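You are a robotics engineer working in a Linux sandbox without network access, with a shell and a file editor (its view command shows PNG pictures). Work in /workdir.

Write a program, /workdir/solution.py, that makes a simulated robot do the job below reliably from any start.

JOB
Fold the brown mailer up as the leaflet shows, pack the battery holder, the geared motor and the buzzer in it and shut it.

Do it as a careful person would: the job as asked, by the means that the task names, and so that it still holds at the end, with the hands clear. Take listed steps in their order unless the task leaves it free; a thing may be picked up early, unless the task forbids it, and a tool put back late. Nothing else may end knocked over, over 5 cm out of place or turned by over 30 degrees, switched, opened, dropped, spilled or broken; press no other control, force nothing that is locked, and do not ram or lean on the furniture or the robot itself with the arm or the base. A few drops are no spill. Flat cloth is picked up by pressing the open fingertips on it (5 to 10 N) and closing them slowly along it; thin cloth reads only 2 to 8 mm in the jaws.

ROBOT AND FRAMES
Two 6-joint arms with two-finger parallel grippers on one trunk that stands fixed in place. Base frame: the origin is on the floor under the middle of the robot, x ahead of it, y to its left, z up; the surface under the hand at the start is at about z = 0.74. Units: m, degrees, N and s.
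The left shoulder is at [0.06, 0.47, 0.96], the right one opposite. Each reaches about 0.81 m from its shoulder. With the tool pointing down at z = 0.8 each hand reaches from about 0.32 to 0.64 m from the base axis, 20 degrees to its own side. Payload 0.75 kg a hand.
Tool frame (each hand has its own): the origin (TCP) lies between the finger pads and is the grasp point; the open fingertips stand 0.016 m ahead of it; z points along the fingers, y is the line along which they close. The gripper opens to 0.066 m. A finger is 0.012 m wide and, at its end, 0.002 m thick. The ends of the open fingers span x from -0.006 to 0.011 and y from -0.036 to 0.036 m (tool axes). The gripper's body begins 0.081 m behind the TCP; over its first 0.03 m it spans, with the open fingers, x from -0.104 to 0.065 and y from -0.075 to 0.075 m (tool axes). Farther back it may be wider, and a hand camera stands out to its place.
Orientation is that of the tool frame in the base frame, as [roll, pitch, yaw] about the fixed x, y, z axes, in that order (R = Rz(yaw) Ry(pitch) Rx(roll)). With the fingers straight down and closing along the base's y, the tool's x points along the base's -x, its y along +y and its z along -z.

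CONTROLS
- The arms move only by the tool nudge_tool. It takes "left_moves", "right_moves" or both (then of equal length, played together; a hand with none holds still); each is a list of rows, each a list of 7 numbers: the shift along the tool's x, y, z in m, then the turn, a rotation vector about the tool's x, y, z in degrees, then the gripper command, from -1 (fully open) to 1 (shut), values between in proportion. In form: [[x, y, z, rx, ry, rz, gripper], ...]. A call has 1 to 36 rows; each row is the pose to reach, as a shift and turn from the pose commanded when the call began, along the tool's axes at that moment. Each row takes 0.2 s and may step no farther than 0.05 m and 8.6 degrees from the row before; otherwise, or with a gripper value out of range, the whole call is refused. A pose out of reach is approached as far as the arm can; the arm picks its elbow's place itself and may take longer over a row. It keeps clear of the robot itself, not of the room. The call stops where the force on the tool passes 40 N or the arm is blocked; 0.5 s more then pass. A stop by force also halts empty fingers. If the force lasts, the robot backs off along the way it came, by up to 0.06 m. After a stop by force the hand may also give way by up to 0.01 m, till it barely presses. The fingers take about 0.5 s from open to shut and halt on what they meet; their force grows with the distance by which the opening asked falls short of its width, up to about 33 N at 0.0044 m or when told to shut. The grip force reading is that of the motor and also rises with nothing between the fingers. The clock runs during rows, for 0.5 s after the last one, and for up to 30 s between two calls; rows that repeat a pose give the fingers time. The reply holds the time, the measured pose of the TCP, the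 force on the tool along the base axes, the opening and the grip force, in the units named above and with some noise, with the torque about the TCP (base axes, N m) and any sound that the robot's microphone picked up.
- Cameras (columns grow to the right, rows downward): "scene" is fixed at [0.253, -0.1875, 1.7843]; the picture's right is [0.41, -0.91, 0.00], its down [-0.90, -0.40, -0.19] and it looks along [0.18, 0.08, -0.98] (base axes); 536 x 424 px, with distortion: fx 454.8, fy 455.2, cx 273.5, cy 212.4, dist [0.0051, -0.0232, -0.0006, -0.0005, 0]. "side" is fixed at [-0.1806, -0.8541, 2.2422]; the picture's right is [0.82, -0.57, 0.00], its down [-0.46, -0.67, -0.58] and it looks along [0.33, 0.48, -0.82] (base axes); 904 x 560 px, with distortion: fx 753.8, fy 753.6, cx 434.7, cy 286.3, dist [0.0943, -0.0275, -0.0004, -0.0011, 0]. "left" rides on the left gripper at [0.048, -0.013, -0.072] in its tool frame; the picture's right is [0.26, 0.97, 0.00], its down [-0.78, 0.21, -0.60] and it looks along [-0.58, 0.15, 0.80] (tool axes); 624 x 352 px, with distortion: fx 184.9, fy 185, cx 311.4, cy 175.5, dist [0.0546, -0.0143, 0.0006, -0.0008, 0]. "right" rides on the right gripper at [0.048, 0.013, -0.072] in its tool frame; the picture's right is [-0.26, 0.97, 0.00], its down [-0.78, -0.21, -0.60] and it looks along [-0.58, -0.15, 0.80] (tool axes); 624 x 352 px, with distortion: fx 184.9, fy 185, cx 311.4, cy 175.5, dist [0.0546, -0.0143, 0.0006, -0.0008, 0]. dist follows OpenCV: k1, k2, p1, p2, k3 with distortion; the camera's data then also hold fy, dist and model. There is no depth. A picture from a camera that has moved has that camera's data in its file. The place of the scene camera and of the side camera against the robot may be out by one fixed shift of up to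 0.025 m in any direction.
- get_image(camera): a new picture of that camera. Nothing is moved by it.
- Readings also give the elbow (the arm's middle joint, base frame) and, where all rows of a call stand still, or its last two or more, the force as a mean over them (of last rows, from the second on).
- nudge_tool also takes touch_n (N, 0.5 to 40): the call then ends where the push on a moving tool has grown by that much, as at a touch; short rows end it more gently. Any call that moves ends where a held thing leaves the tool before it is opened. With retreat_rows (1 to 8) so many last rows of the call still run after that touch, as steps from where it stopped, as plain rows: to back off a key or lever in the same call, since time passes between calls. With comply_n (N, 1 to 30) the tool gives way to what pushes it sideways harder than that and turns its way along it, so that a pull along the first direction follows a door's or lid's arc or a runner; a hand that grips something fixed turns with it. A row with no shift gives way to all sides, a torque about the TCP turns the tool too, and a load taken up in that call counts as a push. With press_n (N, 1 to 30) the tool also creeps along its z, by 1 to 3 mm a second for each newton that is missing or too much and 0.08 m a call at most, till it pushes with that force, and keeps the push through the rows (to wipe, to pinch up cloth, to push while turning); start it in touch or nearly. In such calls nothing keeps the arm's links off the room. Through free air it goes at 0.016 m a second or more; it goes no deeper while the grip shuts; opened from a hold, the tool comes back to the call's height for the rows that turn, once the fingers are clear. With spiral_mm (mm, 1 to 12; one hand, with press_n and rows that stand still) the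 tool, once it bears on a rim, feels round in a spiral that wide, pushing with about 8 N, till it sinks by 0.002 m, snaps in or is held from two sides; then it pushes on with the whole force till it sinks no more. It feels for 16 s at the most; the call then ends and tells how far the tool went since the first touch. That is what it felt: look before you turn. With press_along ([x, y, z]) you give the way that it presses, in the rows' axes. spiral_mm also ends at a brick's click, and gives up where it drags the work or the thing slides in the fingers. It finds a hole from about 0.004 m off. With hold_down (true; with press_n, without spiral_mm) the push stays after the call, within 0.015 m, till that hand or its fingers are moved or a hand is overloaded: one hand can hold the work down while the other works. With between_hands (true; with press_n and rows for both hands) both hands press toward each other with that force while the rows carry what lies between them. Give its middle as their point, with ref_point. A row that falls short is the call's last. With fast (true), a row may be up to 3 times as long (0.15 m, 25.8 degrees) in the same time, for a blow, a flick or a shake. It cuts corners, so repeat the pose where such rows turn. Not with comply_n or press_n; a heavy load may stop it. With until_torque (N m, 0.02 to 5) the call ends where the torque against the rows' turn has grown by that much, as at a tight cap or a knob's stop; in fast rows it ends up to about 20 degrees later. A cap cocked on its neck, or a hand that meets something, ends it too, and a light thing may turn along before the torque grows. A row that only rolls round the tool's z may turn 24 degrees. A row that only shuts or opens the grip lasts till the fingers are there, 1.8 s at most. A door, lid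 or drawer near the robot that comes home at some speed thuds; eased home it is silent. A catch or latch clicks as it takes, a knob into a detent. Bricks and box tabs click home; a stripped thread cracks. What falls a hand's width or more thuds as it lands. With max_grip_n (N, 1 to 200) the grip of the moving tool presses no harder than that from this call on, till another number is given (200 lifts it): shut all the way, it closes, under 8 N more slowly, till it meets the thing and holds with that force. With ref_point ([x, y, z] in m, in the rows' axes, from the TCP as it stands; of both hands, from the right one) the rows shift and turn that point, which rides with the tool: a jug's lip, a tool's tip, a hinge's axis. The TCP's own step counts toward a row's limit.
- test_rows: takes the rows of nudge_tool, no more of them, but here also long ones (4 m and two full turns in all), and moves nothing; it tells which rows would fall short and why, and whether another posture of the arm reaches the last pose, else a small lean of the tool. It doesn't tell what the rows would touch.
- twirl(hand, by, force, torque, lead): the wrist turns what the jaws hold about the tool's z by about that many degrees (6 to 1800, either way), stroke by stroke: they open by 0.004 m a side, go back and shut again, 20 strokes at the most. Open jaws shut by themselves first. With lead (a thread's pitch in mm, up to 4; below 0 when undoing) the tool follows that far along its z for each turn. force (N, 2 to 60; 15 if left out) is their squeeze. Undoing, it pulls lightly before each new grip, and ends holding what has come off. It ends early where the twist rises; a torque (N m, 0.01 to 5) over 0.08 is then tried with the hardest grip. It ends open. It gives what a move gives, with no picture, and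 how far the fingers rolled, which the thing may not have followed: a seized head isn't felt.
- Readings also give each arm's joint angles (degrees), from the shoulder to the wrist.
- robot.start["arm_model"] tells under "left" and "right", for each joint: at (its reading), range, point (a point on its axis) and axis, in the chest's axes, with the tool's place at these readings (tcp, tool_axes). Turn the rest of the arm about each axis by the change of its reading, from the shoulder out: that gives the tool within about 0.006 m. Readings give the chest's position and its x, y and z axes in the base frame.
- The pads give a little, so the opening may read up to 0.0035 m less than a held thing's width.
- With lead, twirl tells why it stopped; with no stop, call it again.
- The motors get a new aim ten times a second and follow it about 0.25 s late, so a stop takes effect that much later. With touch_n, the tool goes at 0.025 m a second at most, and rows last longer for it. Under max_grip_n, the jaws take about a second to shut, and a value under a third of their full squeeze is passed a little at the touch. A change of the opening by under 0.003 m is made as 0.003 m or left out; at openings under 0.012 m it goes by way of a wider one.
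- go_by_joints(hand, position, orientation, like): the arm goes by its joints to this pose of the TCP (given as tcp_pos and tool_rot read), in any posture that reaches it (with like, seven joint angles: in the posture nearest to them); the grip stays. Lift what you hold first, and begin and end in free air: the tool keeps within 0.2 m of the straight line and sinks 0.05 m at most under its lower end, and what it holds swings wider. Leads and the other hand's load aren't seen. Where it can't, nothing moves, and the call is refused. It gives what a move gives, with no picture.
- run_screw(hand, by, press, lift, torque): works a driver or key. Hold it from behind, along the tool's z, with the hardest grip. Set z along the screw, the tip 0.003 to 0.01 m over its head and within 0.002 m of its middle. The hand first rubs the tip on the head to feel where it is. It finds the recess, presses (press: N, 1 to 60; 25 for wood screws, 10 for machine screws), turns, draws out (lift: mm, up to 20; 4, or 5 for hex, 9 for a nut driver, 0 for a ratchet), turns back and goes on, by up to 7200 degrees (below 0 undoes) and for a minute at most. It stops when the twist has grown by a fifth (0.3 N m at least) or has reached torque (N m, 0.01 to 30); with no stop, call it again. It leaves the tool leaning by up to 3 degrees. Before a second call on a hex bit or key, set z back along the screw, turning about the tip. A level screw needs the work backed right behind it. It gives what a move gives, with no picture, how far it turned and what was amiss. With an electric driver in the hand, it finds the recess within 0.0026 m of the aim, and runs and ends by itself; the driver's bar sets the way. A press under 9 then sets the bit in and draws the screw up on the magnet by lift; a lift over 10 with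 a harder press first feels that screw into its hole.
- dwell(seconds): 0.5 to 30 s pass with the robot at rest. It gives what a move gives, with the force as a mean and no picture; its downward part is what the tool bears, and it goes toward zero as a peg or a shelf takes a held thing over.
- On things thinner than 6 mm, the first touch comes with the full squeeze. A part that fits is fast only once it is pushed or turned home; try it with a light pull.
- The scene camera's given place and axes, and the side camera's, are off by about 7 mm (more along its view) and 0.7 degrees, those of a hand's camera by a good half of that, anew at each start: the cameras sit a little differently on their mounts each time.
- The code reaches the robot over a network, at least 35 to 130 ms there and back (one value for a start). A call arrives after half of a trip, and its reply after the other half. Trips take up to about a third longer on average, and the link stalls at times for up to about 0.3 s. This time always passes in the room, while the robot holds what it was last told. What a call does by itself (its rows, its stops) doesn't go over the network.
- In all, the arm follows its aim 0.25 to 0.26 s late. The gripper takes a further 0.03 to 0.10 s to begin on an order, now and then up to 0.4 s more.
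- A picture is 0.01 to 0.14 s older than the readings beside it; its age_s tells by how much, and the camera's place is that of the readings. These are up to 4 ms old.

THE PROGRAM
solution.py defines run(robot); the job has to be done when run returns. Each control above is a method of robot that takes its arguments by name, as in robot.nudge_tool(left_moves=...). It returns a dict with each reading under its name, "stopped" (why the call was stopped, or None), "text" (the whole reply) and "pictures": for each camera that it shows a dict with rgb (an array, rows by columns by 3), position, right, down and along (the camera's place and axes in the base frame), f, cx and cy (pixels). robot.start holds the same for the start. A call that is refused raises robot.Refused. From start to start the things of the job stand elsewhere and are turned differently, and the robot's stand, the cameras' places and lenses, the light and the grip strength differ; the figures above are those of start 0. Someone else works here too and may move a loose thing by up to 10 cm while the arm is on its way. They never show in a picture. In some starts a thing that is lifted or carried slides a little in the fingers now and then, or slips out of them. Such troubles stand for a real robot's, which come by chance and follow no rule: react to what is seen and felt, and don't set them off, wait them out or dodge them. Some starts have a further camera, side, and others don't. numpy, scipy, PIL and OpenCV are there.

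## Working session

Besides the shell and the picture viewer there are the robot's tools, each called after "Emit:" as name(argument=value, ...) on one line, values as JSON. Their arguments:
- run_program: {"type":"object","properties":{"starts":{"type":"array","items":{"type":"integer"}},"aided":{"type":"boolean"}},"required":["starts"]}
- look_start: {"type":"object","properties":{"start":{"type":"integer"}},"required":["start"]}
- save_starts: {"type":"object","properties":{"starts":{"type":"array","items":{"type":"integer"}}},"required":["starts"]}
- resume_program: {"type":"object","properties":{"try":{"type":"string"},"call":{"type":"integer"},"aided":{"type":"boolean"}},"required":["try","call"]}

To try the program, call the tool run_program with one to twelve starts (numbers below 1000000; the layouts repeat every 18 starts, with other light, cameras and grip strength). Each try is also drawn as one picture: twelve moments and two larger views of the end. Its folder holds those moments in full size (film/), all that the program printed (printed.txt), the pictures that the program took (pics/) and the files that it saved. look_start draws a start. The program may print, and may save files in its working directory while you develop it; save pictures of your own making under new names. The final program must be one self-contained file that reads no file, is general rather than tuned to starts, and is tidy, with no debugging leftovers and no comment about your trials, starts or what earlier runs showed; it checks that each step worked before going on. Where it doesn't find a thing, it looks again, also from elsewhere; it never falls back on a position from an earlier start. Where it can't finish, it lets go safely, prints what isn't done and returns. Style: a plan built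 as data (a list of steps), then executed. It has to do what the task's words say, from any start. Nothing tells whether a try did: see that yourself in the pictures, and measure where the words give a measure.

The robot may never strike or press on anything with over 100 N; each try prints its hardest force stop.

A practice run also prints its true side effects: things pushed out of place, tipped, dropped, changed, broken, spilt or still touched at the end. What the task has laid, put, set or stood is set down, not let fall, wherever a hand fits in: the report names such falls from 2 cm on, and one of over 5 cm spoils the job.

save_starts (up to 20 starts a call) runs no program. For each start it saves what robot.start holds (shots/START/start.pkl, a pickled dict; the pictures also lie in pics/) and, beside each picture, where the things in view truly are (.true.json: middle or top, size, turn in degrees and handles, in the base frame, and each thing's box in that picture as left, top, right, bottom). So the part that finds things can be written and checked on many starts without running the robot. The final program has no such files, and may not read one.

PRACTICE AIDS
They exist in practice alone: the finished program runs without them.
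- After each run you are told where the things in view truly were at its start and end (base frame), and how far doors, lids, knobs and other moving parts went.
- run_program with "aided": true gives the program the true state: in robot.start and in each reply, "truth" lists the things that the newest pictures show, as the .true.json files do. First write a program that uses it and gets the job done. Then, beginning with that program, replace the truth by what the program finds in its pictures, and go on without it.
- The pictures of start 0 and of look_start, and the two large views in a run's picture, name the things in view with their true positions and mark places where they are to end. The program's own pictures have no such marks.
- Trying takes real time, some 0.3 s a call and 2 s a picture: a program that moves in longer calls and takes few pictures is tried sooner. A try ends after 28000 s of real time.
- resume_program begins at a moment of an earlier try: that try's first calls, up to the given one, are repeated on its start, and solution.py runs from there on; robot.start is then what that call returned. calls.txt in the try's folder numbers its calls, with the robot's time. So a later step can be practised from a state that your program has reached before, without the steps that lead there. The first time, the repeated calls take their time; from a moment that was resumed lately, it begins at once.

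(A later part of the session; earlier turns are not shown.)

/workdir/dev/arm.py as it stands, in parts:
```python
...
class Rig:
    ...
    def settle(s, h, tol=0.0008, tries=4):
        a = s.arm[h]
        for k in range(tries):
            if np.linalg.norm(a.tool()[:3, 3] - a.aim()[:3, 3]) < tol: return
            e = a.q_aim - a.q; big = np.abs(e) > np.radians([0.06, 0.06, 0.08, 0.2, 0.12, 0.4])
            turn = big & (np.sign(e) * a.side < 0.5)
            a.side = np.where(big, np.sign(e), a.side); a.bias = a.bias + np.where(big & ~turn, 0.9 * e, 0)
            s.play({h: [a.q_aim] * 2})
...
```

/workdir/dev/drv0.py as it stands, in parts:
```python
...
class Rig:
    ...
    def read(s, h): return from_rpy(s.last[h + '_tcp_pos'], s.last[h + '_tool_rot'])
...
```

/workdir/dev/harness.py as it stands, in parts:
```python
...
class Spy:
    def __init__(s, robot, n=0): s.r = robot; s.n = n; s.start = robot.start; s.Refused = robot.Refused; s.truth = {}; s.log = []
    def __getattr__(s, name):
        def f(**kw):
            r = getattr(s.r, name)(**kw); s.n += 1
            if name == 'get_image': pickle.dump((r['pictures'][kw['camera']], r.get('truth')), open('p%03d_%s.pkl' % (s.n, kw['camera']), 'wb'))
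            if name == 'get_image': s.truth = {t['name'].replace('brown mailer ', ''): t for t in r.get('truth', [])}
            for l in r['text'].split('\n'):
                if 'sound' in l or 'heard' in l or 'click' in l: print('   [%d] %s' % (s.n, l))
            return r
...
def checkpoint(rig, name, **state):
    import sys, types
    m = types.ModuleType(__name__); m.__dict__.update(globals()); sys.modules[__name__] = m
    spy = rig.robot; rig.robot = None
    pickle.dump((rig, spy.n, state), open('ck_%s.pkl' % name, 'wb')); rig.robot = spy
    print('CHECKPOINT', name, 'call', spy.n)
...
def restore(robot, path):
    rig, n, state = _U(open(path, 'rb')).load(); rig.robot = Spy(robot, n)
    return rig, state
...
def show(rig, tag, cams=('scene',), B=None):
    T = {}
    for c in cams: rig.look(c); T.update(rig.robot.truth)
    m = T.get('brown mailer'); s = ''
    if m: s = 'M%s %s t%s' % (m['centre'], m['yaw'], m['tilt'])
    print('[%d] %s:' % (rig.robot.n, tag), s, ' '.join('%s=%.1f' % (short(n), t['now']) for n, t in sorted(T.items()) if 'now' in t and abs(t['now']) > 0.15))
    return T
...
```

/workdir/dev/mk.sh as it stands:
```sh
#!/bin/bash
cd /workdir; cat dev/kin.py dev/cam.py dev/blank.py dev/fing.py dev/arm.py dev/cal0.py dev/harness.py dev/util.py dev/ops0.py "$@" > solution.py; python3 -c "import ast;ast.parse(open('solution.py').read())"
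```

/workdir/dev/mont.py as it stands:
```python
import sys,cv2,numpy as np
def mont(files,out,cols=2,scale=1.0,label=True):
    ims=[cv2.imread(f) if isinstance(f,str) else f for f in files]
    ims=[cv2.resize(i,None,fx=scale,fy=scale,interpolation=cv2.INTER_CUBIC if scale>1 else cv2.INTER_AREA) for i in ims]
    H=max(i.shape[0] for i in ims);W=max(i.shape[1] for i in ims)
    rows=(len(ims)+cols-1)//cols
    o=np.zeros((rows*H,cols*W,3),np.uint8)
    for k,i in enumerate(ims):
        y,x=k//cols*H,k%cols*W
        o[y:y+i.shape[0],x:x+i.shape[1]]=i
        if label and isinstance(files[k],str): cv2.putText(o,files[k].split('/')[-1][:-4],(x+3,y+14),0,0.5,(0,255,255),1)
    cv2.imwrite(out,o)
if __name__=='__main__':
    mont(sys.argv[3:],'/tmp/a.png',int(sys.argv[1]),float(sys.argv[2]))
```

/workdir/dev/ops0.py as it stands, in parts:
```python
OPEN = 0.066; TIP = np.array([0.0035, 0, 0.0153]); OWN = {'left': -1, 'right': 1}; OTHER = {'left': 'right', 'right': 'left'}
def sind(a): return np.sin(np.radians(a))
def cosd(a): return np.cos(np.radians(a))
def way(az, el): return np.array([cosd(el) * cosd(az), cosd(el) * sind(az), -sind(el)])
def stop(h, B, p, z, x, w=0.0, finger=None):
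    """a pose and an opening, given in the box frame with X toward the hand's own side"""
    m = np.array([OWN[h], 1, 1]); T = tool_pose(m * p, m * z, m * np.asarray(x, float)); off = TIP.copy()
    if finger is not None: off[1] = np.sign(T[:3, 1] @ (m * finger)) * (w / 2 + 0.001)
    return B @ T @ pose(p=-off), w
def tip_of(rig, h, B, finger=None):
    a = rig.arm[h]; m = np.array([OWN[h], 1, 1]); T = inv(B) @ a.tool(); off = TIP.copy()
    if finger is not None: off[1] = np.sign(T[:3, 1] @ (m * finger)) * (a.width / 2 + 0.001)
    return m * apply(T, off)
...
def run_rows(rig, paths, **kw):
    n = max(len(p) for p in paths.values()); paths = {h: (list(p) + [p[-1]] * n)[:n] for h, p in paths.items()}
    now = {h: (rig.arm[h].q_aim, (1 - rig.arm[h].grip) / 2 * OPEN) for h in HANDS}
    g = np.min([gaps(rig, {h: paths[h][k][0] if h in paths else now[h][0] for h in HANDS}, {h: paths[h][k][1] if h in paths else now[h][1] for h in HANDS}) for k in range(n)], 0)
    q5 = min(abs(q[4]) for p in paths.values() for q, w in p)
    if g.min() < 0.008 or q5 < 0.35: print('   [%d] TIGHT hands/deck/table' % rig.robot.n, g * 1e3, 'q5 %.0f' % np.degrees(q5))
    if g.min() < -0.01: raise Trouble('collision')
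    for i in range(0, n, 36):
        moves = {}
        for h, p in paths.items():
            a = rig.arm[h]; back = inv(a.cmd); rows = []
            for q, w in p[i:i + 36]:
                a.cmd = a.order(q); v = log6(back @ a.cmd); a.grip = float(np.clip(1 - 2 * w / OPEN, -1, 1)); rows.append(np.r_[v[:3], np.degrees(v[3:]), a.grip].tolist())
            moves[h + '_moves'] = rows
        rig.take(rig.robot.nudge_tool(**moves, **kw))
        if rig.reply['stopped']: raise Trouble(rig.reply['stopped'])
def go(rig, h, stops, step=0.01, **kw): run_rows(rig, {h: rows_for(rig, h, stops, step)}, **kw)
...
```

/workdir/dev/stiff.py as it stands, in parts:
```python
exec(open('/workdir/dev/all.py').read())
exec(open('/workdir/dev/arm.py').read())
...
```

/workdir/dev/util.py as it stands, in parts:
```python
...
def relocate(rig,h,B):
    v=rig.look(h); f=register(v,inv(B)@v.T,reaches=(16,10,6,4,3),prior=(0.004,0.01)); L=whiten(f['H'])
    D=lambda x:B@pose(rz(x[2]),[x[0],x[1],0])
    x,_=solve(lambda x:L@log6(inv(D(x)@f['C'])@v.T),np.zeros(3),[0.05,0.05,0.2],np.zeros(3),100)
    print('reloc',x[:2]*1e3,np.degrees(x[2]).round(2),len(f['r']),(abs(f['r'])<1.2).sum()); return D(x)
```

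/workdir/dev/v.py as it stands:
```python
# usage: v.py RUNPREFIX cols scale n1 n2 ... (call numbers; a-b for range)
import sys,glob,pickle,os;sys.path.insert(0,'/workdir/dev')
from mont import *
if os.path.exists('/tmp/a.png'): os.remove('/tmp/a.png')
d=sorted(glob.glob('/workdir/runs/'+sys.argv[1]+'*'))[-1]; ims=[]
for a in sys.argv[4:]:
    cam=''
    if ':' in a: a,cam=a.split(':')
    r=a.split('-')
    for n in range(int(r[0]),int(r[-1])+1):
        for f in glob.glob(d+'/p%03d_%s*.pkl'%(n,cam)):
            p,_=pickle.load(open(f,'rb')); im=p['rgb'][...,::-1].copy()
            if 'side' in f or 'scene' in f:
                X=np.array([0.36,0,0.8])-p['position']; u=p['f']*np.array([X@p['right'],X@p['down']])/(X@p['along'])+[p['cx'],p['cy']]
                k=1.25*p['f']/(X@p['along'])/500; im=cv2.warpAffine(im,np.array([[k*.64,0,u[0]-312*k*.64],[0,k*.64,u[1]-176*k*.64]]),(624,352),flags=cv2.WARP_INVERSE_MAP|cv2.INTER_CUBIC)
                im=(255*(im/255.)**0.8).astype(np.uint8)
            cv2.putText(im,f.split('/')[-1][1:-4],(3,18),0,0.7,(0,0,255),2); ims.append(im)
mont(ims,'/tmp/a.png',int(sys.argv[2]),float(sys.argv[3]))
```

Emit:
resume_program(try="010_start14", call=47, aided=true)

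```text
start 14: the program ran to its end; ended at 114 s after 16 calls; force stops 0; side effects: homework box is still touched; picture: runs/011_start14/film.png
truly, at the start (base frame, m): brown mailer middle [0.309, -0.025, 0.741], turned -104.0 degrees; battery holder middle [0.396, 0.338, 0.749], turned 33.0 degrees; brown mailer inside top [0.313, -0.026, 0.743], turned -104.0 degrees; geared motor middle [0.352, -0.459, 0.749], turned 122.0 degrees; buzzer middle [0.489, -0.262, 0.748], turned 80.0 degrees; brown mailer left outer wall middle [0.341, 0.104, 0.741], turned to -0.0 degrees (shut 90.0, open 0.0); brown mailer left back ear middle [0.428, 0.071, 0.741], turned to 0.0 degrees (shut 90.0, open 0.0); brown mailer left wall top middle [0.35, 0.14, 0.741], turned to 0.0 degrees (shut 90.0, open 0.0); brown mailer left front ear middle [0.25, 0.115, 0.741], turned to -0.0 degrees (shut 90.0, open 0.0); brown mailer right back ear middle [0.368, -0.165, 0.741], turned to 0.0 degrees (shut 90.0, open 0.0); brown mailer back wall middle [0.399, -0.047, 0.741], turned to -0.0 degrees (shut 90.0, open 0.0); brown mailer left inner wall middle [0.359, 0.176, 0.741], turned to 0.0 degrees (shut 90.0, open 0.0); brown mailer right lid wing middle [0.461, -0.179, 0.741], turned to 0.0 degrees (shut 90.0, open 0.0); brown mailer right inner wall middle [0.259, -0.225, 0.741], turned to 0.0 degrees (shut 90.0, open 0.0); brown mailer front wall middle [0.219, -0.002, 0.741], turned to 0.0 degrees (shut 90.0, open 0.0); brown mailer right wall top middle [0.268, -0.189, 0.741], turned to 0.0 degrees (shut 90.0, open 0.0)
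truly, at the end (base frame, m): brown mailer middle [0.331, -0.002, 0.741], turned -92.0 degrees; battery holder middle [0.421, 0.413, 0.749], turned 35.0 degrees; brown mailer inside top [0.335, -0.003, 0.743], turned -92.0 degrees; geared motor middle [0.352, -0.459, 0.749], turned 122.0 degrees; buzzer middle [0.489, -0.262, 0.748], turned 80.0 degrees; brown mailer left front ear middle [0.244, 0.122, 0.742], turned to 0.4 degrees (shut 90.0, open 0.0); brown mailer back wall middle [0.424, -0.006, 0.741], turned to -0.0 degrees (shut 90.0, open 0.0); brown mailer left outer wall middle [0.336, 0.13, 0.741], turned to 0.0 degrees (shut 90.0, open 0.0); brown mailer left wall top middle [0.337, 0.167, 0.742], turned to 0.0 degrees (shut 90.0, open 0.0); brown mailer right back ear middle [0.418, -0.127, 0.742], turned to 0.0 degrees (shut 90.0, open 0.0); brown mailer right outer wall middle [0.326, -0.135, 0.742], turned to 0.0 degrees (shut 90.0, open 0.0); brown mailer left inner wall middle [0.338, 0.204, 0.742], turned to -0.0 degrees (shut 90.0, open 0.0); brown mailer front wall middle [0.238, 0.001, 0.742], turned to 0.0 degrees (shut 90.0, open 0.0); brown mailer right wall top middle [0.325, -0.172, 0.742], turned to 0.1 degrees (shut 90.0, open 0.0); brown mailer lid middle [0.515, -0.009, 0.742], turned to 0.0 degrees (shut 90.0, open 0.0); brown mailer right front ear middle [0.235, -0.12, 0.742], turned to 0.0 degrees (shut 90.0, open 0.0)
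truly, parts that move: brown mailer left outer wall turns from 90 (shut) to 0 (open) degrees: -0 at the start, -0 to -0 on the way, 0 at the end; brown mailer left back ear turns from 90 (shut) to 0 (open) degrees: 0 at the start, 0 to 0 on the way, 0 at the end; brown mailer left wall top turns from 90 (shut) to 0 (open) degrees: 0 at the start, 0 to 0 on the way, 0 at the end; brown mailer left front ear turns from 90 (shut) to 0 (open) degrees: -0 at the start, -0 to 0.4 on the way, 0.4 at the end; brown mailer right back ear turns from 90 (shut) to 0 (open) degrees: 0 at the start, 0 to 0 on the way, 0 at the end; brown mailer back wall turns from 90 (shut) to 0 (open) degrees: -0 at the start, -0 to -0 on the way, -0 at the end; brown mailer left inner wall turns from 90 (shut) to 0 (open) degrees: 0 at the start, 0 to 0 on the way, -0 at the end; brown mailer right lid wing turns from 90 (shut) to 0 (open) degrees: 0 at the start, 0 to 0 on the way, 0 at the end
   [47] TIGHT hands/deck/table [144.   82.5  51.6] q5 18
   [48] TIGHT hands/deck/table [150.8  82.5  37.6] q5 16
hold [26.9 36.   3.9] [-5.  -6.2  9.8]
   [49] TIGHT hands/deck/table [133.8  -9.4  37.6] q5 17
reloc [-3.2  1.9] -0.76 205 187
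   [51] TIGHT hands/deck/table [132.   -8.4  37.6] q5 16
low [155.1 -94.4   1. ]
   [55] TIGHT hands/deck/table [122.6  -5.7  37.6] q5 16
in [145.8 -92.2   0.7]
[57] in: M[0.331, -0.002, 0.741] -92.0 t0 
   [57] TIGHT hands/deck/table [114.2  -6.8  37.6] q5 17
up [131.4 -93.2  33.9]
[60] up: M[0.331, -0.002, 0.741] -92.0 t0 LFE=0.4
   [60] TIGHT hands/deck/table [118.3  -6.4  37.6] q5 16
[63] free: M[0.331, -0.002, 0.741] -92.0 t0 LFE=0.4
CHECKPOINT ear call 63
```

```bash
cd /workdir; python3 dev/v.py 011 2 1.0 56 58 59 61
```

```text
(no output)
```

View /tmp/a.png

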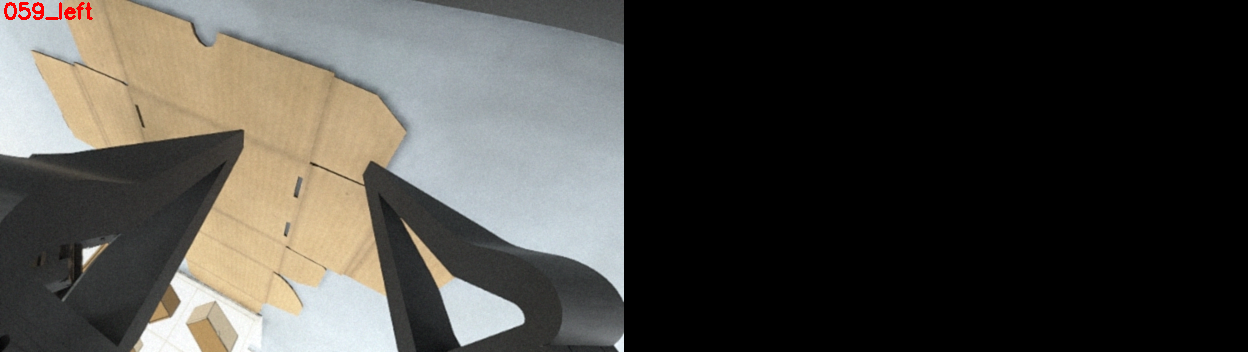

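```bash
cd /workdir; cat > dev/exp8.py <<'E'
def run(robot):
    rig,st=restore(robot,'/workdir/runs/011_start14/ck_ear.pkl'); B=st['B']
    x=[0,-1,0]; h='left'; o='right'
    dn=np.array([0,0,-1.])
    E=lambda X,Z,el=68,Y=-0.085:stop(h,B,[X,Y,Z],way(180,el),x,OPEN,dn)
    for push in (0.008,0.012):
        go(rig,h,[E(0.16,0.012)],0.02); B=relocate(rig,h,B)
        go(rig,h,[E(0.155,0.0012)],0.003); rig.settle(h,0.0005); print('low',tip_of(rig,h,B,dn)*1e3,rig.arm[h].force)
        go(rig,h,[E(0.148-push,0.0012)],0.003); print('in',tip_of(rig,h,B,dn)*1e3,rig.arm[h].force); show(rig,'in',(h,))
        go(rig,h,[E(0.095-push+0.053*cosd(t),0.0012+0.053*sind(t)) for t in (10,20)],0.004); print('up',tip_of(rig,h,B,dn)*1e3); show(rig,'up',(h,))
        go(rig,h,[E(0.097-push+0.053*cosd(t),0.0012+0.053*sind(t)) for t in (30,40)],0.004); print('up',tip_of(rig,h,B,dn)*1e3); show(rig,'up',(h,))
        go(rig,h,[E(0.16,0.03),E(0.16,0.012)],0.006); T=show(rig,'free',(h,'scene'))
        if T['left front ear']['now']>4: break
    checkpoint(rig,'ear',B=B)
E
sed -i 's/if g.min() < 0.008 or q5 < 0.35:/if g[0] < 0.008 or g[1] < -0.009 or g[2] < 0.005 or q5 < 0.25:/; s/if g.min() < -0.01: raise/if g.min() < -0.025: raise/' dev/ops0.py
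dev/mk.sh dev/exp8.py
```

```text
(no output)
```

Emit:
resume_program(try="011_start14", call=63, aided=true)

```text
start 14: the program ran to its end; ended at 144 s after 32 calls; force stops 0; side effects: homework box is still touched; picture: runs/012_start14/film.png
truly, at the start (base frame, m): brown mailer middle [0.309, -0.025, 0.741], turned -104.0 degrees; battery holder middle [0.396, 0.338, 0.749], turned 33.0 degrees; brown mailer inside top [0.313, -0.026, 0.743], turned -104.0 degrees; geared motor middle [0.352, -0.459, 0.749], turned 122.0 degrees; buzzer middle [0.489, -0.262, 0.748], turned 80.0 degrees; brown mailer left outer wall middle [0.341, 0.104, 0.741], turned to -0.0 degrees (shut 90.0, open 0.0); brown mailer left back ear middle [0.428, 0.071, 0.741], turned to 0.0 degrees (shut 90.0, open 0.0); brown mailer left wall top middle [0.35, 0.14, 0.741], turned to 0.0 degrees (shut 90.0, open 0.0); brown mailer left front ear middle [0.25, 0.115, 0.741], turned to -0.0 degrees (shut 90.0, open 0.0); brown mailer right back ear middle [0.368, -0.165, 0.741], turned to 0.0 degrees (shut 90.0, open 0.0); brown mailer back wall middle [0.399, -0.047, 0.741], turned to -0.0 degrees (shut 90.0, open 0.0); brown mailer left inner wall middle [0.359, 0.176, 0.741], turned to 0.0 degrees (shut 90.0, open 0.0); brown mailer right lid wing middle [0.461, -0.179, 0.741], turned to 0.0 degrees (shut 90.0, open 0.0); brown mailer right inner wall middle [0.259, -0.225, 0.741], turned to 0.0 degrees (shut 90.0, open 0.0); brown mailer front wall middle [0.219, -0.002, 0.741], turned to 0.0 degrees (shut 90.0, open 0.0); brown mailer right wall top middle [0.268, -0.189, 0.741], turned to 0.0 degrees (shut 90.0, open 0.0)
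truly, at the end (base frame, m): brown mailer middle [0.336, -0.012, 0.741], turned -87.0 degrees; battery holder middle [0.421, 0.413, 0.749], turned 35.0 degrees; brown mailer inside top [0.34, -0.012, 0.743], turned -87.0 degrees; geared motor middle [0.352, -0.459, 0.749], turned 122.0 degrees; buzzer middle [0.489, -0.262, 0.748], turned 80.0 degrees; brown mailer left front ear middle [0.238, 0.104, 0.742], turned to 0.1 degrees (shut 90.0, open 0.0); brown mailer back wall middle [0.429, -0.008, 0.741], turned to -0.0 degrees (shut 90.0, open 0.0); brown mailer left outer wall middle [0.329, 0.12, 0.742], turned to 0.0 degrees (shut 90.0, open 0.0); brown mailer left wall top middle [0.328, 0.157, 0.742], turned to 0.0 degrees (shut 90.0, open 0.0); brown mailer left inner wall middle [0.326, 0.194, 0.742], turned to -0.0 degrees (shut 90.0, open 0.0); brown mailer right outer wall middle [0.342, -0.145, 0.741], turned to -0.0 degrees (shut 90.0, open 0.0); brown mailer right back ear middle [0.433, -0.129, 0.742], turned to 0.0 degrees (shut 90.0, open 0.0); brown mailer front wall middle [0.243, -0.017, 0.742], turned to 0.0 degrees (shut 90.0, open 0.0); brown mailer right wall top middle [0.343, -0.182, 0.742], turned to 0.1 degrees (shut 90.0, open 0.0); brown mailer right front ear middle [0.25, -0.138, 0.742], turned to 0.0 degrees (shut 90.0, open 0.0); brown mailer lid middle [0.52, -0.004, 0.742], turned to 0.0 degrees (shut 90.0, open 0.0)
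truly, parts that move: brown mailer left outer wall turns from 90 (shut) to 0 (open) degrees: -0 at the start, -0 to -0 on the way, 0 at the end; brown mailer left back ear turns from 90 (shut) to 0 (open) degrees: 0 at the start, 0 to 0 on the way, 0 at the end; brown mailer left wall top turns from 90 (shut) to 0 (open) degrees: 0 at the start, 0 to 0 on the way, 0 at the end; brown mailer left front ear turns from 90 (shut) to 0 (open) degrees: -0 at the start, -0 to 0.6 on the way, 0.1 at the end; brown mailer right back ear turns from 90 (shut) to 0 (open) degrees: 0 at the start, 0 to 0 on the way, 0 at the end; brown mailer back wall turns from 90 (shut) to 0 (open) degrees: -0 at the start, -0 to -0 on the way, -0 at the end; brown mailer left inner wall turns from 90 (shut) to 0 (open) degrees: 0 at the start, 0 to 0 on the way, -0 at the end; brown mailer right lid wing turns from 90 (shut) to 0 (open) degrees: 0 at the start, 0 to 0 on the way, 0 at the end
reloc [1.9 1.2] 0.95 188 180
low [155.5 -86.3   1.1] [-1.2  0.  -5.7]
in [143.8 -84.5   0.6] [-5.8 11.7  8.6]
[72] in: M[0.333, -0.006, 0.741] -91.0 t0 
up [137.3 -86.9  19.9]
[74] up: M[0.333, -0.007, 0.741] -90.0 t0 LFE=0.6
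up [129.4 -85.2  35.4]
[76] up: M[0.333, -0.007, 0.741] -90.0 t0 LFE=0.6
[79] free: M[0.333, -0.007, 0.741] -90.0 t0 LFE=0.6
reloc [4.1 2.1] 2.19 198 183
low [155.4 -84.6   0.8] [ 4.2 -5.5 -4.8]
in [141.7 -84.7   0.9] [-3.2  9.7  3.2]
[88] in: M[0.335, -0.011, 0.741] -88.0 t0 
up [134.2 -84.7  18.3]
[90] up: M[0.336, -0.012, 0.741] -87.0 t0 
up [127.  -85.5  33.7]
[92] up: M[0.336, -0.012, 0.741] -87.0 t0 
[95] free: M[0.336, -0.012, 0.741] -87.0 t0 
CHECKPOINT ear call 95
```

```bash
cd /workdir; ls runs/012_start14/*.pkl | tr '\n' ' '; cat > dev/z.py <<'E'
# usage: z.py RUNPREFIX cols x0 y0 w h scale n1 n2 ...
import sys,glob,pickle,os;sys.path.insert(0,'/workdir/dev')
from mont import *
if os.path.exists('/tmp/a.png'): os.remove('/tmp/a.png')
d=sorted(glob.glob('/workdir/runs/'+sys.argv[1]+'*'))[-1]; ims=[]; x,y,w,h=map(int,sys.argv[3:7])
for a in sys.argv[8:]:
    for f in glob.glob(d+'/p%03d_*.pkl'%int(a)):
        p,_=pickle.load(open(f,'rb')); im=cv2.resize(p['rgb'][y:y+h,x:x+w,::-1],None,fx=float(sys.argv[7]),fy=float(sys.argv[7]),interpolation=cv2.INTER_CUBIC)
        cv2.putText(im,f.split('/')[-1][1:-4],(3,18),0,0.6,(0,0,255),2); ims.append(im)
mont(ims,'/tmp/a.png',int(sys.argv[2]),1.0)
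E
python3 dev/z.py 012 3 320 120 110 90 4 65 72 74 88 90
```

```text
runs/012_start14/ck_ear.pkl runs/012_start14/p065_left.pkl runs/012_start14/p072_left.pkl runs/012_start14/p074_left.pkl runs/012_start14/p076_left.pkl runs/012_start14/p078_left.pkl runs/012_start14/p079_scene.pkl runs/012_start14/p081_left.pkl runs/012_start14/p088_left.pkl runs/012_start14/p090_left.pkl runs/012_start14/p092_left.pkl runs/012_start14/p094_left.pkl runs/012_start14/p095_scene.pkl 
```

View /tmp/a.png

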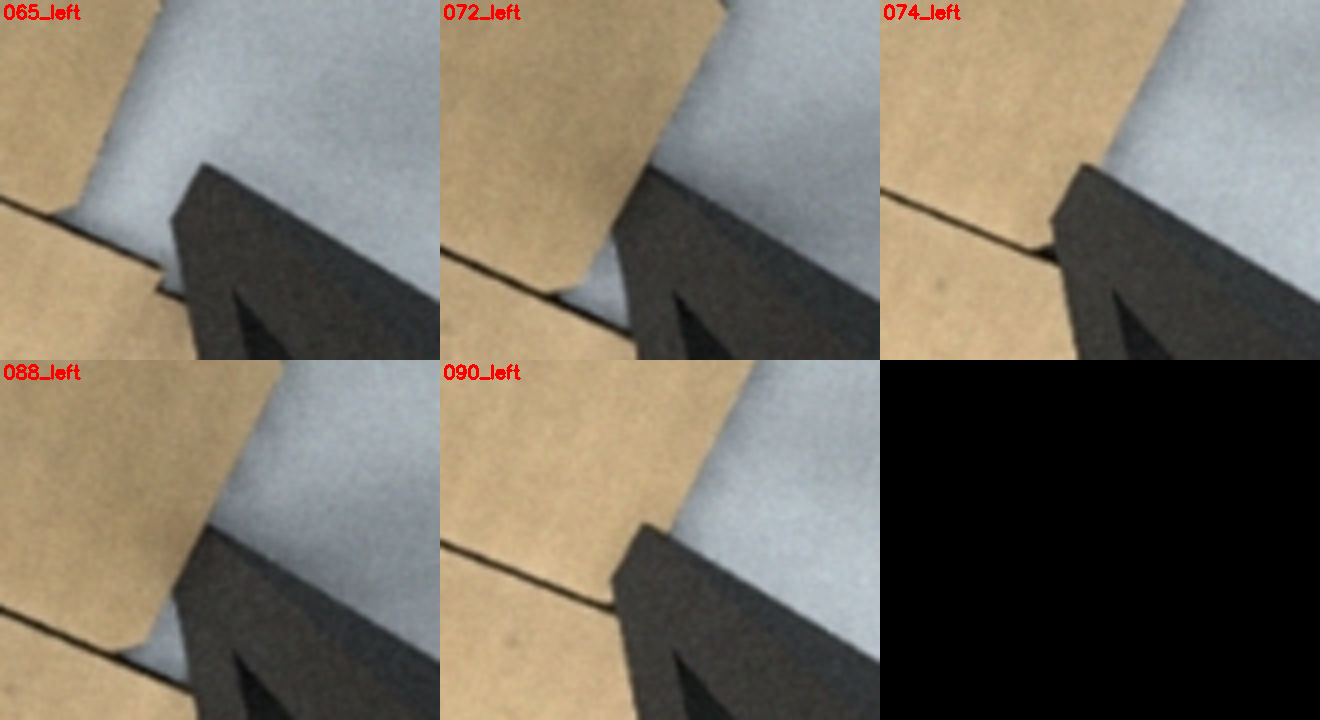

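```bash
cd /workdir; for r in 006 007 008; do echo == $r; cat runs/${r}_start14/printed.txt | head -30; done; cat dev/exp5.py
```

```text
== 006
reloc [-4.1  3.6] 0.12 223 223
el 32 [-15.6  26.5 118.9 -69.2  61.6  48.4]
-0.249 0.002 [-250.3    1.     1.8] [-4.6  1.3  4. ]
-0.245 0.0005 [-246.1    1.3    1.4] [-2.8  1.8  3.4]
-0.241 0.0005 [-243.3    1.7    0. ] [-3.1  3.9  6.3]
-0.237 0.0005 [-243.1    2.2    0. ] [-1.3  5.8  5.8]
-0.232 0.0005 [-240.8    4.     0.2] [-1.5  6.5  6.9]
[91] in: M[0.312, -0.02, 0.741] -104.0 t0 
-0.232 0.008 [-239.4    4.2    6.9] [ 8.   1.6 -6.6]
[93] in: M[0.312, -0.02, 0.741] -104.0 t0 LIW=1 LOW=1 LWT=1
-0.232 0.016 [-238.8    3.7   14.6] [ 7.9  0.2 -6.4]
[95] in: M[0.312, -0.02, 0.741] -104.0 t0 LIW=2 LOW=3 LWT=2
-0.222 0.016 [-237.7    4.9   14.1] [-1.   9.4 -0.6]
[97] in: M[0.312, -0.021, 0.741] -104.0 t0 LIW=5 LWT=5
[99] out: M[0.312, -0.021, 0.741] -104.0 t0 
reloc [ 0.3 -1.2] -0.49 181 176
el 45 [-19.4  25.4 117.8 -60.2  51.1  39.2]
-0.249 0.002 [-250.3    1.3    1.9] [-4.4  1.8  3.8]
-0.245 0.0005 [-246.7    0.7    0.5] [-3.3  2.5  3.5]
-0.241 0.0005 [-245.7    1.4    0.4] [-5.1  3.7  5.4]
-0.237 0.0005 [-239.7   -0.2    0.2] [-4.3  4.   5.9]
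-0.232 0.0005 [-239.6    1.7    0.3] [-5.1  7.5  7. ]
[108] in: M[0.312, -0.021, 0.741] -104.0 t0 
-0.232 0.008 [-239.3    2.3    5.7] [ 7.7  0.1 -5.2]
[110] in: M[0.313, -0.022, 0.741] -105.0 t0 LOW=2 LWT=1
-0.232 0.016 [-231.5   -2.1   13.6] [ 5.8 -2.3 -7.2]
[112] in: M[0.313, -0.022, 0.741] -105.0 t0 LIW=1 LWT=1
-0.222 0.016 [-223.1    0.5   15.3] [-5.2  3.1  2.5]
[114] in: M[0.313, -0.022, 0.741] -105.0 t0 LIW=1 LWT=1
[116] out: M[0.313, -0.022, 0.741] -105.0 t0 LIW=1 LWT=1
== 007
reloc [-4.3  2.1] -0.09 165 154
[86] push: M[0.312, -0.02, 0.741] -104.0 t0 
      [-150.2   91.6    0.7] [-8.   9.4  2.7]
[88] up30: M[0.312, -0.02, 0.741] -104.0 t0 
      [-138.8   87.7   23.8] [ 0.1 -0.6 -5.7]
[90] free: M[0.312, -0.02, 0.741] -104.0 t0 
      [-155.9   86.5   35.4] [ 7.9 -8.5 -5.1]
[92] later: M[0.312, -0.02, 0.741] -104.0 t0 
      [-155.9   86.3   35.4] [ 7.9 -9.3 -5.2]
[100] push: M[0.312, -0.02, 0.741] -104.0 t0 
      [-150.    90.4    0.2] [-9.4 10.7  5. ]
[102] up60: M[0.313, -0.021, 0.741] -105.0 t0 
      [-118.7   87.8   42.3] [-8.   7.8  1.5]
[104] free: M[0.313, -0.021, 0.741] -105.0 t0 
      [-129.6   86.8   58.6] [ 9.9 -9.5 -3.2]
[106] later: M[0.313, -0.021, 0.741] -105.0 t0 
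      [-129.8   86.6   58.5] [ 8.9 -8.9 -3.7]
[114] push: M[0.313, -0.021, 0.741] -105.0 t0 
      [-149.2   91.7    0.3] [-10.2  10.4   4.7]
[116] up90: M[0.314, -0.021, 0.741] -105.0 t0 
      [-95.2  89.6  49.2] [-7.6  9.2  0.9]
[118] free: M[0.314, -0.021, 0.741] -105.0 t0 
      [-94.6  89.5  68.7] [ 0.8 -0.4 -6.1]
[120] later: M[0.314, -0.021, 0.741] -105.0 t0 
      [-94.4  89.6  69.9] [ 3.4 -3.  -4.9]
[123] up60: M[0.314, -0.021, 0.741] -105.0 t0 
      [-115.1   89.    37.4] [ 0.4 -0.7 -5.8]
[125] free: M[0.314, -0.021, 0.741] -105.0 t0 
      [-162.9   89.7   10.3] [-6.4  7.   2.5]
[127] up90: M[0.314, -0.021, 0.741] -105.0 t0 
== 008
reloc [-4.  3.] 0.08 182 180
[89] push [-239.5    2.     0.9]: M[0.312, -0.02, 0.741] -104.0 t0 
[91] up [-239.     3.9    8.3]: M[0.313, -0.021, 0.741] -105.0 t0 LIW=1.5 LOW=1.4 LWT=1.6
[93] up [-227.2   -0.4   19.9]: M[0.313, -0.021, 0.741] -105.0 t0 LIW=1.1 LOW=0.2 LWT=1.0
[95] in [-215.4    0.7   21.9]: M[0.313, -0.021, 0.741] -105.0 t0 LIW=1.1 LOW=0.2 LWT=1.0
[97] out [-259.9   -1.2   18.1]: M[0.313, -0.021, 0.741] -105.0 t0 LIW=1.1 LOW=0.2 LWT=1.0
[100] push [-237.6    2.3    0.8]: M[0.313, -0.021, 0.741] -105.0 t0 LIW=1.1 LOW=0.8 LWT=1.0
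[102] up [-236.5    3.     8.8]: M[0.313, -0.021, 0.741] -105.0 t0 LIW=1.9 LOW=3.6 LWT=2.2
[104] up [-233.9    2.9   19.2]: M[0.313, -0.021, 0.741] -105.0 t0 LIW=4.5 LOW=6.4 LWT=4.9
[106] in [-219.     1.5   20.3]: M[0.313, -0.021, 0.741] -105.0 t0 LIW=6.5 LOW=10.7 LWT=7.1
CHECKPOINT under call 106
[109] up30 [-153.8    1.2   29.7]: M[0.313, -0.021, 0.741] -105.0 t0 LIW=3.7 LOW=30.8 LWT=4.6
[112] free [-220.1    0.2    4. ]: M[0.313, -0.021, 0.741] -105.0 t0 LIW=1.3 LOW=11.4 LWT=1.3
[115] up50 [-140.3    1.    44.1]: M[0.313, -0.022, 0.741] -105.0 t0 LIW=1.3 LOW=46.9 LWT=1.3
[118] free [-219.8   -2.3    3. ]: M[0.313, -0.022, 0.741] -105.0 t0 LIW=1.3 LOW=19.9 LWT=1.3
[121] up70 [-123.2    0.2   54.5]: M[0.313, -0.022, 0.741] -104.0 t0 LIW=1.3 LOW=66.4 LWT=1.3
[124] free [-220.    -1.3    3.9]: M[0.313, -0.022, 0.741] -104.0 t0 LIW=1.3 LOW=29.8 LWT=1.3
[127] up90 [-101.2    1.    60.1]: M[0.313, -0.022, 0.741] -104.0 t0 LIW=1.3 LOW=88.5 LWT=1.3
[130] free [-218.1   -1.2    4.1]: M[0.313, -0.022, 0.741] -104.0 t0 LIW=1.1 LOW=33.0 LWT=0.9
[133] later [-218.2   -1.3    4.2]: M[0.313, -0.022, 0.741] -104.0 t0 LIW=1.0 LOW=33.0 LWT=0.9
def run(robot):
    rig,st=restore(robot,'/workdir/runs/005_start14/ck_hold.pkl'); B=st['B']
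    h='left'; a=rig.arm[h]
    def P(x,y,z,el=62):
        e=np.radians(el); zz=[np.cos(e),0,-np.sin(e)]; xx=[0,-1,0]
        lo=1 if tool_pose([0,0,0],zz,xx)[2,1]<0 else -1; P.O=[0.0035,lo*0.034,0.0155]
        return tip_pose(B,[x,y,z],zz,xx,P.O)
    def arc(r,th,el=62): t=np.radians(th); return P(-0.098-r*np.cos(t),0.0,0.0005+r*np.sin(t),el)
    def rep(tag,cams=(h,)):
        T=show(rig,tag+' %s'%(apply(inv(B)@a.tool(),P.O)*1e3),cams); return [T.get('left '+n,{}).get('now',0) for n in ('outer wall','wall top','inner wall')]
    rig.play({h:rig.swing(h,a.joints(P(-0.25,0,0.07),a.q))})
    B=relocate(rig,h,B)
    for k in range(3):
        rig.move(h,[P(-0.252,0,0.008)],step=0.01); rig.settle(h)
        rig.move(h,[P(-0.248,0,0.0015),P(-0.23,0,0.001)],step=0.002); rep('push')
        rig.move(h,[P(-0.23,0,0.01)],step=0.002); rep('up')
        rig.move(h,[P(-0.228,0,0.02)],step=0.002); rep('up')
        rig.move(h,[P(-0.215,0,0.02)],step=0.002); an=rep('in')
        if 0.068*np.sin(np.radians(an[0]))+0.07*np.sin(np.radians(sum(an)))>0.027: break
        rig.move(h,[P(-0.26,0,0.02)],step=0.005); rep('out')
    else: return
    checkpoint(rig,'under',B=B)
    for top in (30,50,70,90):
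        rig.move(h,[arc(0.11,10,45),arc(0.06,20,45)]+[arc(0.06,t,45) for t in range(20,top+1,10)],step=0.01); rep('up%d'%top,(h,'side'))
        rig.move(h,[arc(0.06,t,45) for t in range(top,9,-10)]+[P(-0.22,0,0.004,45)],step=0.01); rep('free',(h,'side'))
    rig.take(rig.robot.dwell(seconds=20)); rep('later',(h,'side'))
```

```bash
cd /workdir; cat > dev/exp9.py <<'E'
def run(robot):
    rig,st=restore(robot,'/workdir/runs/010_start14/ck_std.pkl'); B=st['B']
    x=[0,-1,0]; h='left'; o='right'
    H=lambda z:stop(o,B,[0.06,-0.07,z],way(180,70),x)
    go(rig,o,[H(0.05),H(0.012)],0.02); go(rig,o,[H(-0.006)],0.003); print('hold',tip_of(rig,o,B)*1e3,rig.arm[o].force)
    dn=np.array([0,0,-1.]); out=np.array([1.,0,0])
    checkpoint(rig,'hold',B=B)
    for el,step,push in ((62,0.002,0.008),(62,0.025,0.008),(85,0.002,0.008),(85,0.025,0.008),(36,0.002,0.008),(36,0.025,0.008)):
        E=lambda X,Z,Y=-0.08:stop(h,B,[X,Y,Z],way(180,el),x,OPEN,out)
        go(rig,h,[E(0.16,0.03),E(0.16,0.012)],0.02); B=relocate(rig,h,B)
        go(rig,h,[E(0.153,0.0008)],0.003); rig.settle(h,0.0005); a=tip_of(rig,h,B,out)*1e3
        go(rig,h,[E(0.148-push,0.0005)],0.003); b=tip_of(rig,h,B,out)*1e3
        go(rig,h,[E(0.146-push,0.012)],step); T=show(rig,'el %d step %g %s %s %s'%(el,step,a,b,tip_of(rig,h,B,out)*1e3),(h,))
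        go(rig,h,[E(0.16,0.015)],0.006)
        if T['left front ear']['now']>2: show(rig,'free',(h,)); go(rig,h,[E(0.16,0.03),E(0.14,0.03),E(0.14,0.002),E(0.14,0.02)],0.006); show(rig,'flat',(h,))
E
dev/mk.sh dev/exp9.py
```

```text
(no output)
```

Emit:
resume_program(try="010_start14", call=47, aided=true)

```text
start 14: the program ran to its end; ended at 191 s after 83 calls; force stops 0; side effects: homework box front is still touched; picture: runs/013_start14/film.png
truly, at the start (base frame, m): brown mailer middle [0.309, -0.025, 0.741], turned -104.0 degrees; battery holder middle [0.396, 0.338, 0.749], turned 33.0 degrees; brown mailer inside top [0.313, -0.026, 0.743], turned -104.0 degrees; geared motor middle [0.352, -0.459, 0.749], turned 122.0 degrees; buzzer middle [0.489, -0.262, 0.748], turned 80.0 degrees; brown mailer left outer wall middle [0.341, 0.104, 0.741], turned to -0.0 degrees (shut 90.0, open 0.0); brown mailer left back ear middle [0.428, 0.071, 0.741], turned to 0.0 degrees (shut 90.0, open 0.0); brown mailer left wall top middle [0.35, 0.14, 0.741], turned to 0.0 degrees (shut 90.0, open 0.0); brown mailer left front ear middle [0.25, 0.115, 0.741], turned to -0.0 degrees (shut 90.0, open 0.0); brown mailer right back ear middle [0.368, -0.165, 0.741], turned to 0.0 degrees (shut 90.0, open 0.0); brown mailer back wall middle [0.399, -0.047, 0.741], turned to -0.0 degrees (shut 90.0, open 0.0); brown mailer left inner wall middle [0.359, 0.176, 0.741], turned to 0.0 degrees (shut 90.0, open 0.0); brown mailer right lid wing middle [0.461, -0.179, 0.741], turned to 0.0 degrees (shut 90.0, open 0.0); brown mailer right inner wall middle [0.259, -0.225, 0.741], turned to 0.0 degrees (shut 90.0, open 0.0); brown mailer front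 wall middle [0.219, -0.002, 0.741], turned to 0.0 degrees (shut 90.0, open 0.0); brown mailer right wall top middle [0.268, -0.189, 0.741], turned to 0.0 degrees (shut 90.0, open 0.0)
truly, at the end (base frame, m): brown mailer middle [0.334, 0.005, 0.742], turned -94.0 degrees; battery holder middle [0.421, 0.413, 0.749], turned 35.0 degrees; brown mailer inside top [0.338, 0.005, 0.743], turned -94.0 degrees; geared motor middle [0.352, -0.459, 0.749], turned 122.0 degrees; buzzer middle [0.489, -0.262, 0.748], turned 80.0 degrees; brown mailer left front ear middle [0.251, 0.133, 0.741], turned to -0.0 degrees (shut 90.0, open 0.0); brown mailer right front ear middle [0.234, -0.109, 0.742], turned to 0.0 degrees (shut 90.0, open 0.0); brown mailer front wall middle [0.241, 0.012, 0.741], turned to 0.0 degrees (shut 90.0, open 0.0); brown mailer right outer wall middle [0.324, -0.127, 0.742], turned to 0.0 degrees (shut 90.0, open 0.0); brown mailer left outer wall middle [0.343, 0.137, 0.742], turned to 0.0 degrees (shut 90.0, open 0.0); brown mailer left wall top middle [0.346, 0.174, 0.742], turned to 0.0 degrees (shut 90.0, open 0.0); brown mailer right wall top middle [0.322, -0.164, 0.742], turned to 0.1 degrees (shut 90.0, open 0.0); brown mailer left inner wall middle [0.349, 0.211, 0.742], turned to -0.0 degrees (shut 90.0, open 0.0); brown mailer right inner wall middle [0.319, -0.201, 0.742], turned to -0.0 degrees (shut 90.0, open 0.0); brown mailer right back ear middle [0.417, -0.123, 0.742], turned to 0.0 degrees (shut 90.0, open 0.0); brown mailer back wall middle [0.427, -0.002, 0.742], turned to -0.0 degrees (shut 90.0, open 0.0)
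truly, parts that move: brown mailer left outer wall turns from 90 (shut) to 0 (open) degrees: -0 at the start, -0 to -0 on the way, 0 at the end; brown mailer left back ear turns from 90 (shut) to 0 (open) degrees: 0 at the start, 0 to 0 on the way, 0 at the end; brown mailer left wall top turns from 90 (shut) to 0 (open) degrees: 0 at the start, 0 to 0 on the way, 0 at the end; brown mailer left front ear turns from 90 (shut) to 0 (open) degrees: -0 at the start, -0 to 7.5 on the way, -0 at the end; brown mailer right back ear turns from 90 (shut) to 0 (open) degrees: 0 at the start, 0 to 0 on the way, 0 at the end; brown mailer back wall turns from 90 (shut) to 0 (open) degrees: -0 at the start, -0 to -0 on the way, -0 at the end; brown mailer left inner wall turns from 90 (shut) to 0 (open) degrees: 0 at the start, 0 to 0 on the way, -0 at the end; brown mailer right lid wing turns from 90 (shut) to 0 (open) degrees: 0 at the start, 0 to 0 on the way, 0 at the end
hold [ 55.5 -69.6   3.3] [-4.3 -9.3 18.9]
CHECKPOINT hold call 49
reloc [-7.7  4.8] -0.98 174 169
[57] el 62 step 0.002 [153.  -80.1   0.8] [149.7 -78.8   0.6] [149.7 -78.4   4.5]: M[0.333, 0.004, 0.742] -94.0 t0 LFE=4.0
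[59] free: M[0.333, 0.004, 0.742] -94.0 t0 
[61] flat: M[0.333, 0.004, 0.742] -94.0 t0 
reloc [-0.4  0.5] -0.36 176 173
[71] el 62 step 0.025 [152.7 -78.6   1. ] [149.2 -77.9   0.9] [149.2 -77.8   4.5]: M[0.333, 0.004, 0.742] -94.0 t0 LFE=3.8
[73] free: M[0.333, 0.004, 0.742] -94.0 t0 
[75] flat: M[0.333, 0.004, 0.742] -94.0 t0 
reloc [-0.2 -0.4] -0.41 151 144
[84] el 85 step 0.002 [152.9 -79.7   0.4] [149.  -79.3   0.3] [148.8 -79.2   7.4]: M[0.333, 0.005, 0.742] -94.0 t0 LFE=7.5
[86] free: M[0.333, 0.005, 0.742] -94.0 t0 
[88] flat: M[0.333, 0.005, 0.742] -94.0 t0 
reloc [-0.9  0.5] 0.14 165 156
[98] el 85 step 0.025 [150.7 -83.2   1.9] [148.5 -82.4   0.3] [148.  -82.1   7.4]: M[0.334, 0.005, 0.742] -94.0 t0 LFE=7.4
[100] free: M[0.334, 0.005, 0.742] -94.0 t0 
[102] flat: M[0.334, 0.005, 0.742] -94.0 t0 
reloc [0.3 1.5] -0.03 223 216
[112] el 36 step 0.002 [151.8 -82.2   1. ] [148.5 -70.    1.2] [148.3 -72.2   6.9]: M[0.334, 0.005, 0.742] -94.0 t0 LFE=4.7
[114] free: M[0.334, 0.005, 0.742] -94.0 t0 LFE=0.4
[116] flat: M[0.334, 0.005, 0.742] -94.0 t0 
reloc [-0.  -0.3] -0.08 213 209
[126] el 36 step 0.025 [152.5 -81.4   0.9] [148.1 -74.4   1.1] [148.3 -79.5   4.4]: M[0.334, 0.005, 0.742] -94.0 t0 LFE=2.3
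[128] free: M[0.334, 0.005, 0.742] -94.0 t0 LFE=0.5
[130] flat: M[0.334, 0.005, 0.742] -94.0 t0
```

```bash
cd /workdir; python3 - <<'E'
s=open('dev/harness.py').read()
s=s.replace("            for l in r['text'].split","            if name == 'nudge_tool' and getattr(s, 'rig', None):\n                s.log.append({h: dict(cmd=a.q_cmd.copy(), aim=a.q_aim.copy(), side=a.side.copy(), pos=r[h + '_tcp_pos'], rot=r[h + '_tool_rot'], q=r[h + '_joint angles'], f=r[h + '_ft_force'], m=r[h + '_torque']) for h, a in s.rig.arm.items()}); pickle.dump(s.log, open('log.pkl', 'wb'))\n            for l in r['text'].split")
s=s.replace("s.truth = {}; s.log = []","s.truth = {}; s.log = []; s.rig = None").replace("rig.robot = Spy(robot, n)","rig.robot = Spy(robot, n); rig.robot.rig = rig")
open('dev/harness.py','w').write(s)
E
cat > dev/exp10.py <<'E'
def run(robot):
    rig,st=restore(robot,'/workdir/runs/013_start14/ck_hold.pkl'); B=st['B']
    x=[0,-1,0]; h='left'; o='right'; out=np.array([1.,0,0])
    E=lambda X,Z,el=75,Y=-0.08,w=OPEN:stop(h,B,[X,Y,Z],way(180,el),x,w,out)
    go(rig,h,[E(0.16,0.03),E(0.16,0.012)],0.02); B=relocate(rig,h,B)
    A=lambda r,t,el,w=OPEN,dz=0:E(0.095+r*cosd(t),0.0012+dz+r*sind(t),el,w=w)
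    go(rig,h,[E(0.153,0.0008,62)],0.003); rig.settle(h,0.0005)
    go(rig,h,[E(0.141,0.0008,62)],0.003)
    for t in (15,30,45):
        go(rig,h,[A(0.047,t-7,62,dz=0.003),A(0.047,t,62,dz=0.003)],0.004); show(rig,'up %s'%(tip_of(rig,h,B,out)*1e3),(h,))
    go(rig,h,[A(0.065,45,62),E(0.17,0.03,62)],0.006); show(rig,'free',(h,))
    go(rig,h,[E(0.16,0.005,50,w=0)],0.01)
    for top in (90,130,160,172,180):
        go(rig,h,[A(0.06,5,50,0),A(0.04,8,50,0)]+[A(0.04,t,50+t/8,0,0.004*(t/180)**2) for t in np.linspace(8,top,12)],0.006); show(rig,'at %d %s'%(top,tip_of(rig,h,B,out)*1e3),(h,))
        go(rig,h,[A(0.04,t,50+t/8,0,0.004*(t/180)**2) for t in np.linspace(top,30,8)]+[A(0.07,10,50,0)],0.01); show(rig,'free',(h,))
    checkpoint(rig,'ear',B=B)
    go(rig,h,[E(0.2,0.03,80,w=0)],0.02)
    for el in (90,60):
        go(rig,h,[E(0.22,0.02,el,-0.1,0),E(0.22,0.0,el,-0.1,0)],0.005)
        for d in ((0,0,-3),(0,0,-6),(0,0,-9),(4,0,-9),(-4,0,-9),(0,0,-9),(0,4,-9),(0,-4,-9),(0,0,-9),(0,0,-6),(0,0,-3),(0,0,0),(0,0,10)):
            go(rig,h,[E(0.22+d[0]*1e-3,d[2]*1e-3,el,-0.1+d[1]*1e-3,0)],0.003); print(el,d,tip_of(rig,h,B,out)*1e3,rig.arm[h].force,np.degrees(rig.arm[h].q_cmd-rig.arm[h].q).round(2).tolist())
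E
dev/mk.sh dev/exp10.py
```

```text
(no output)
```

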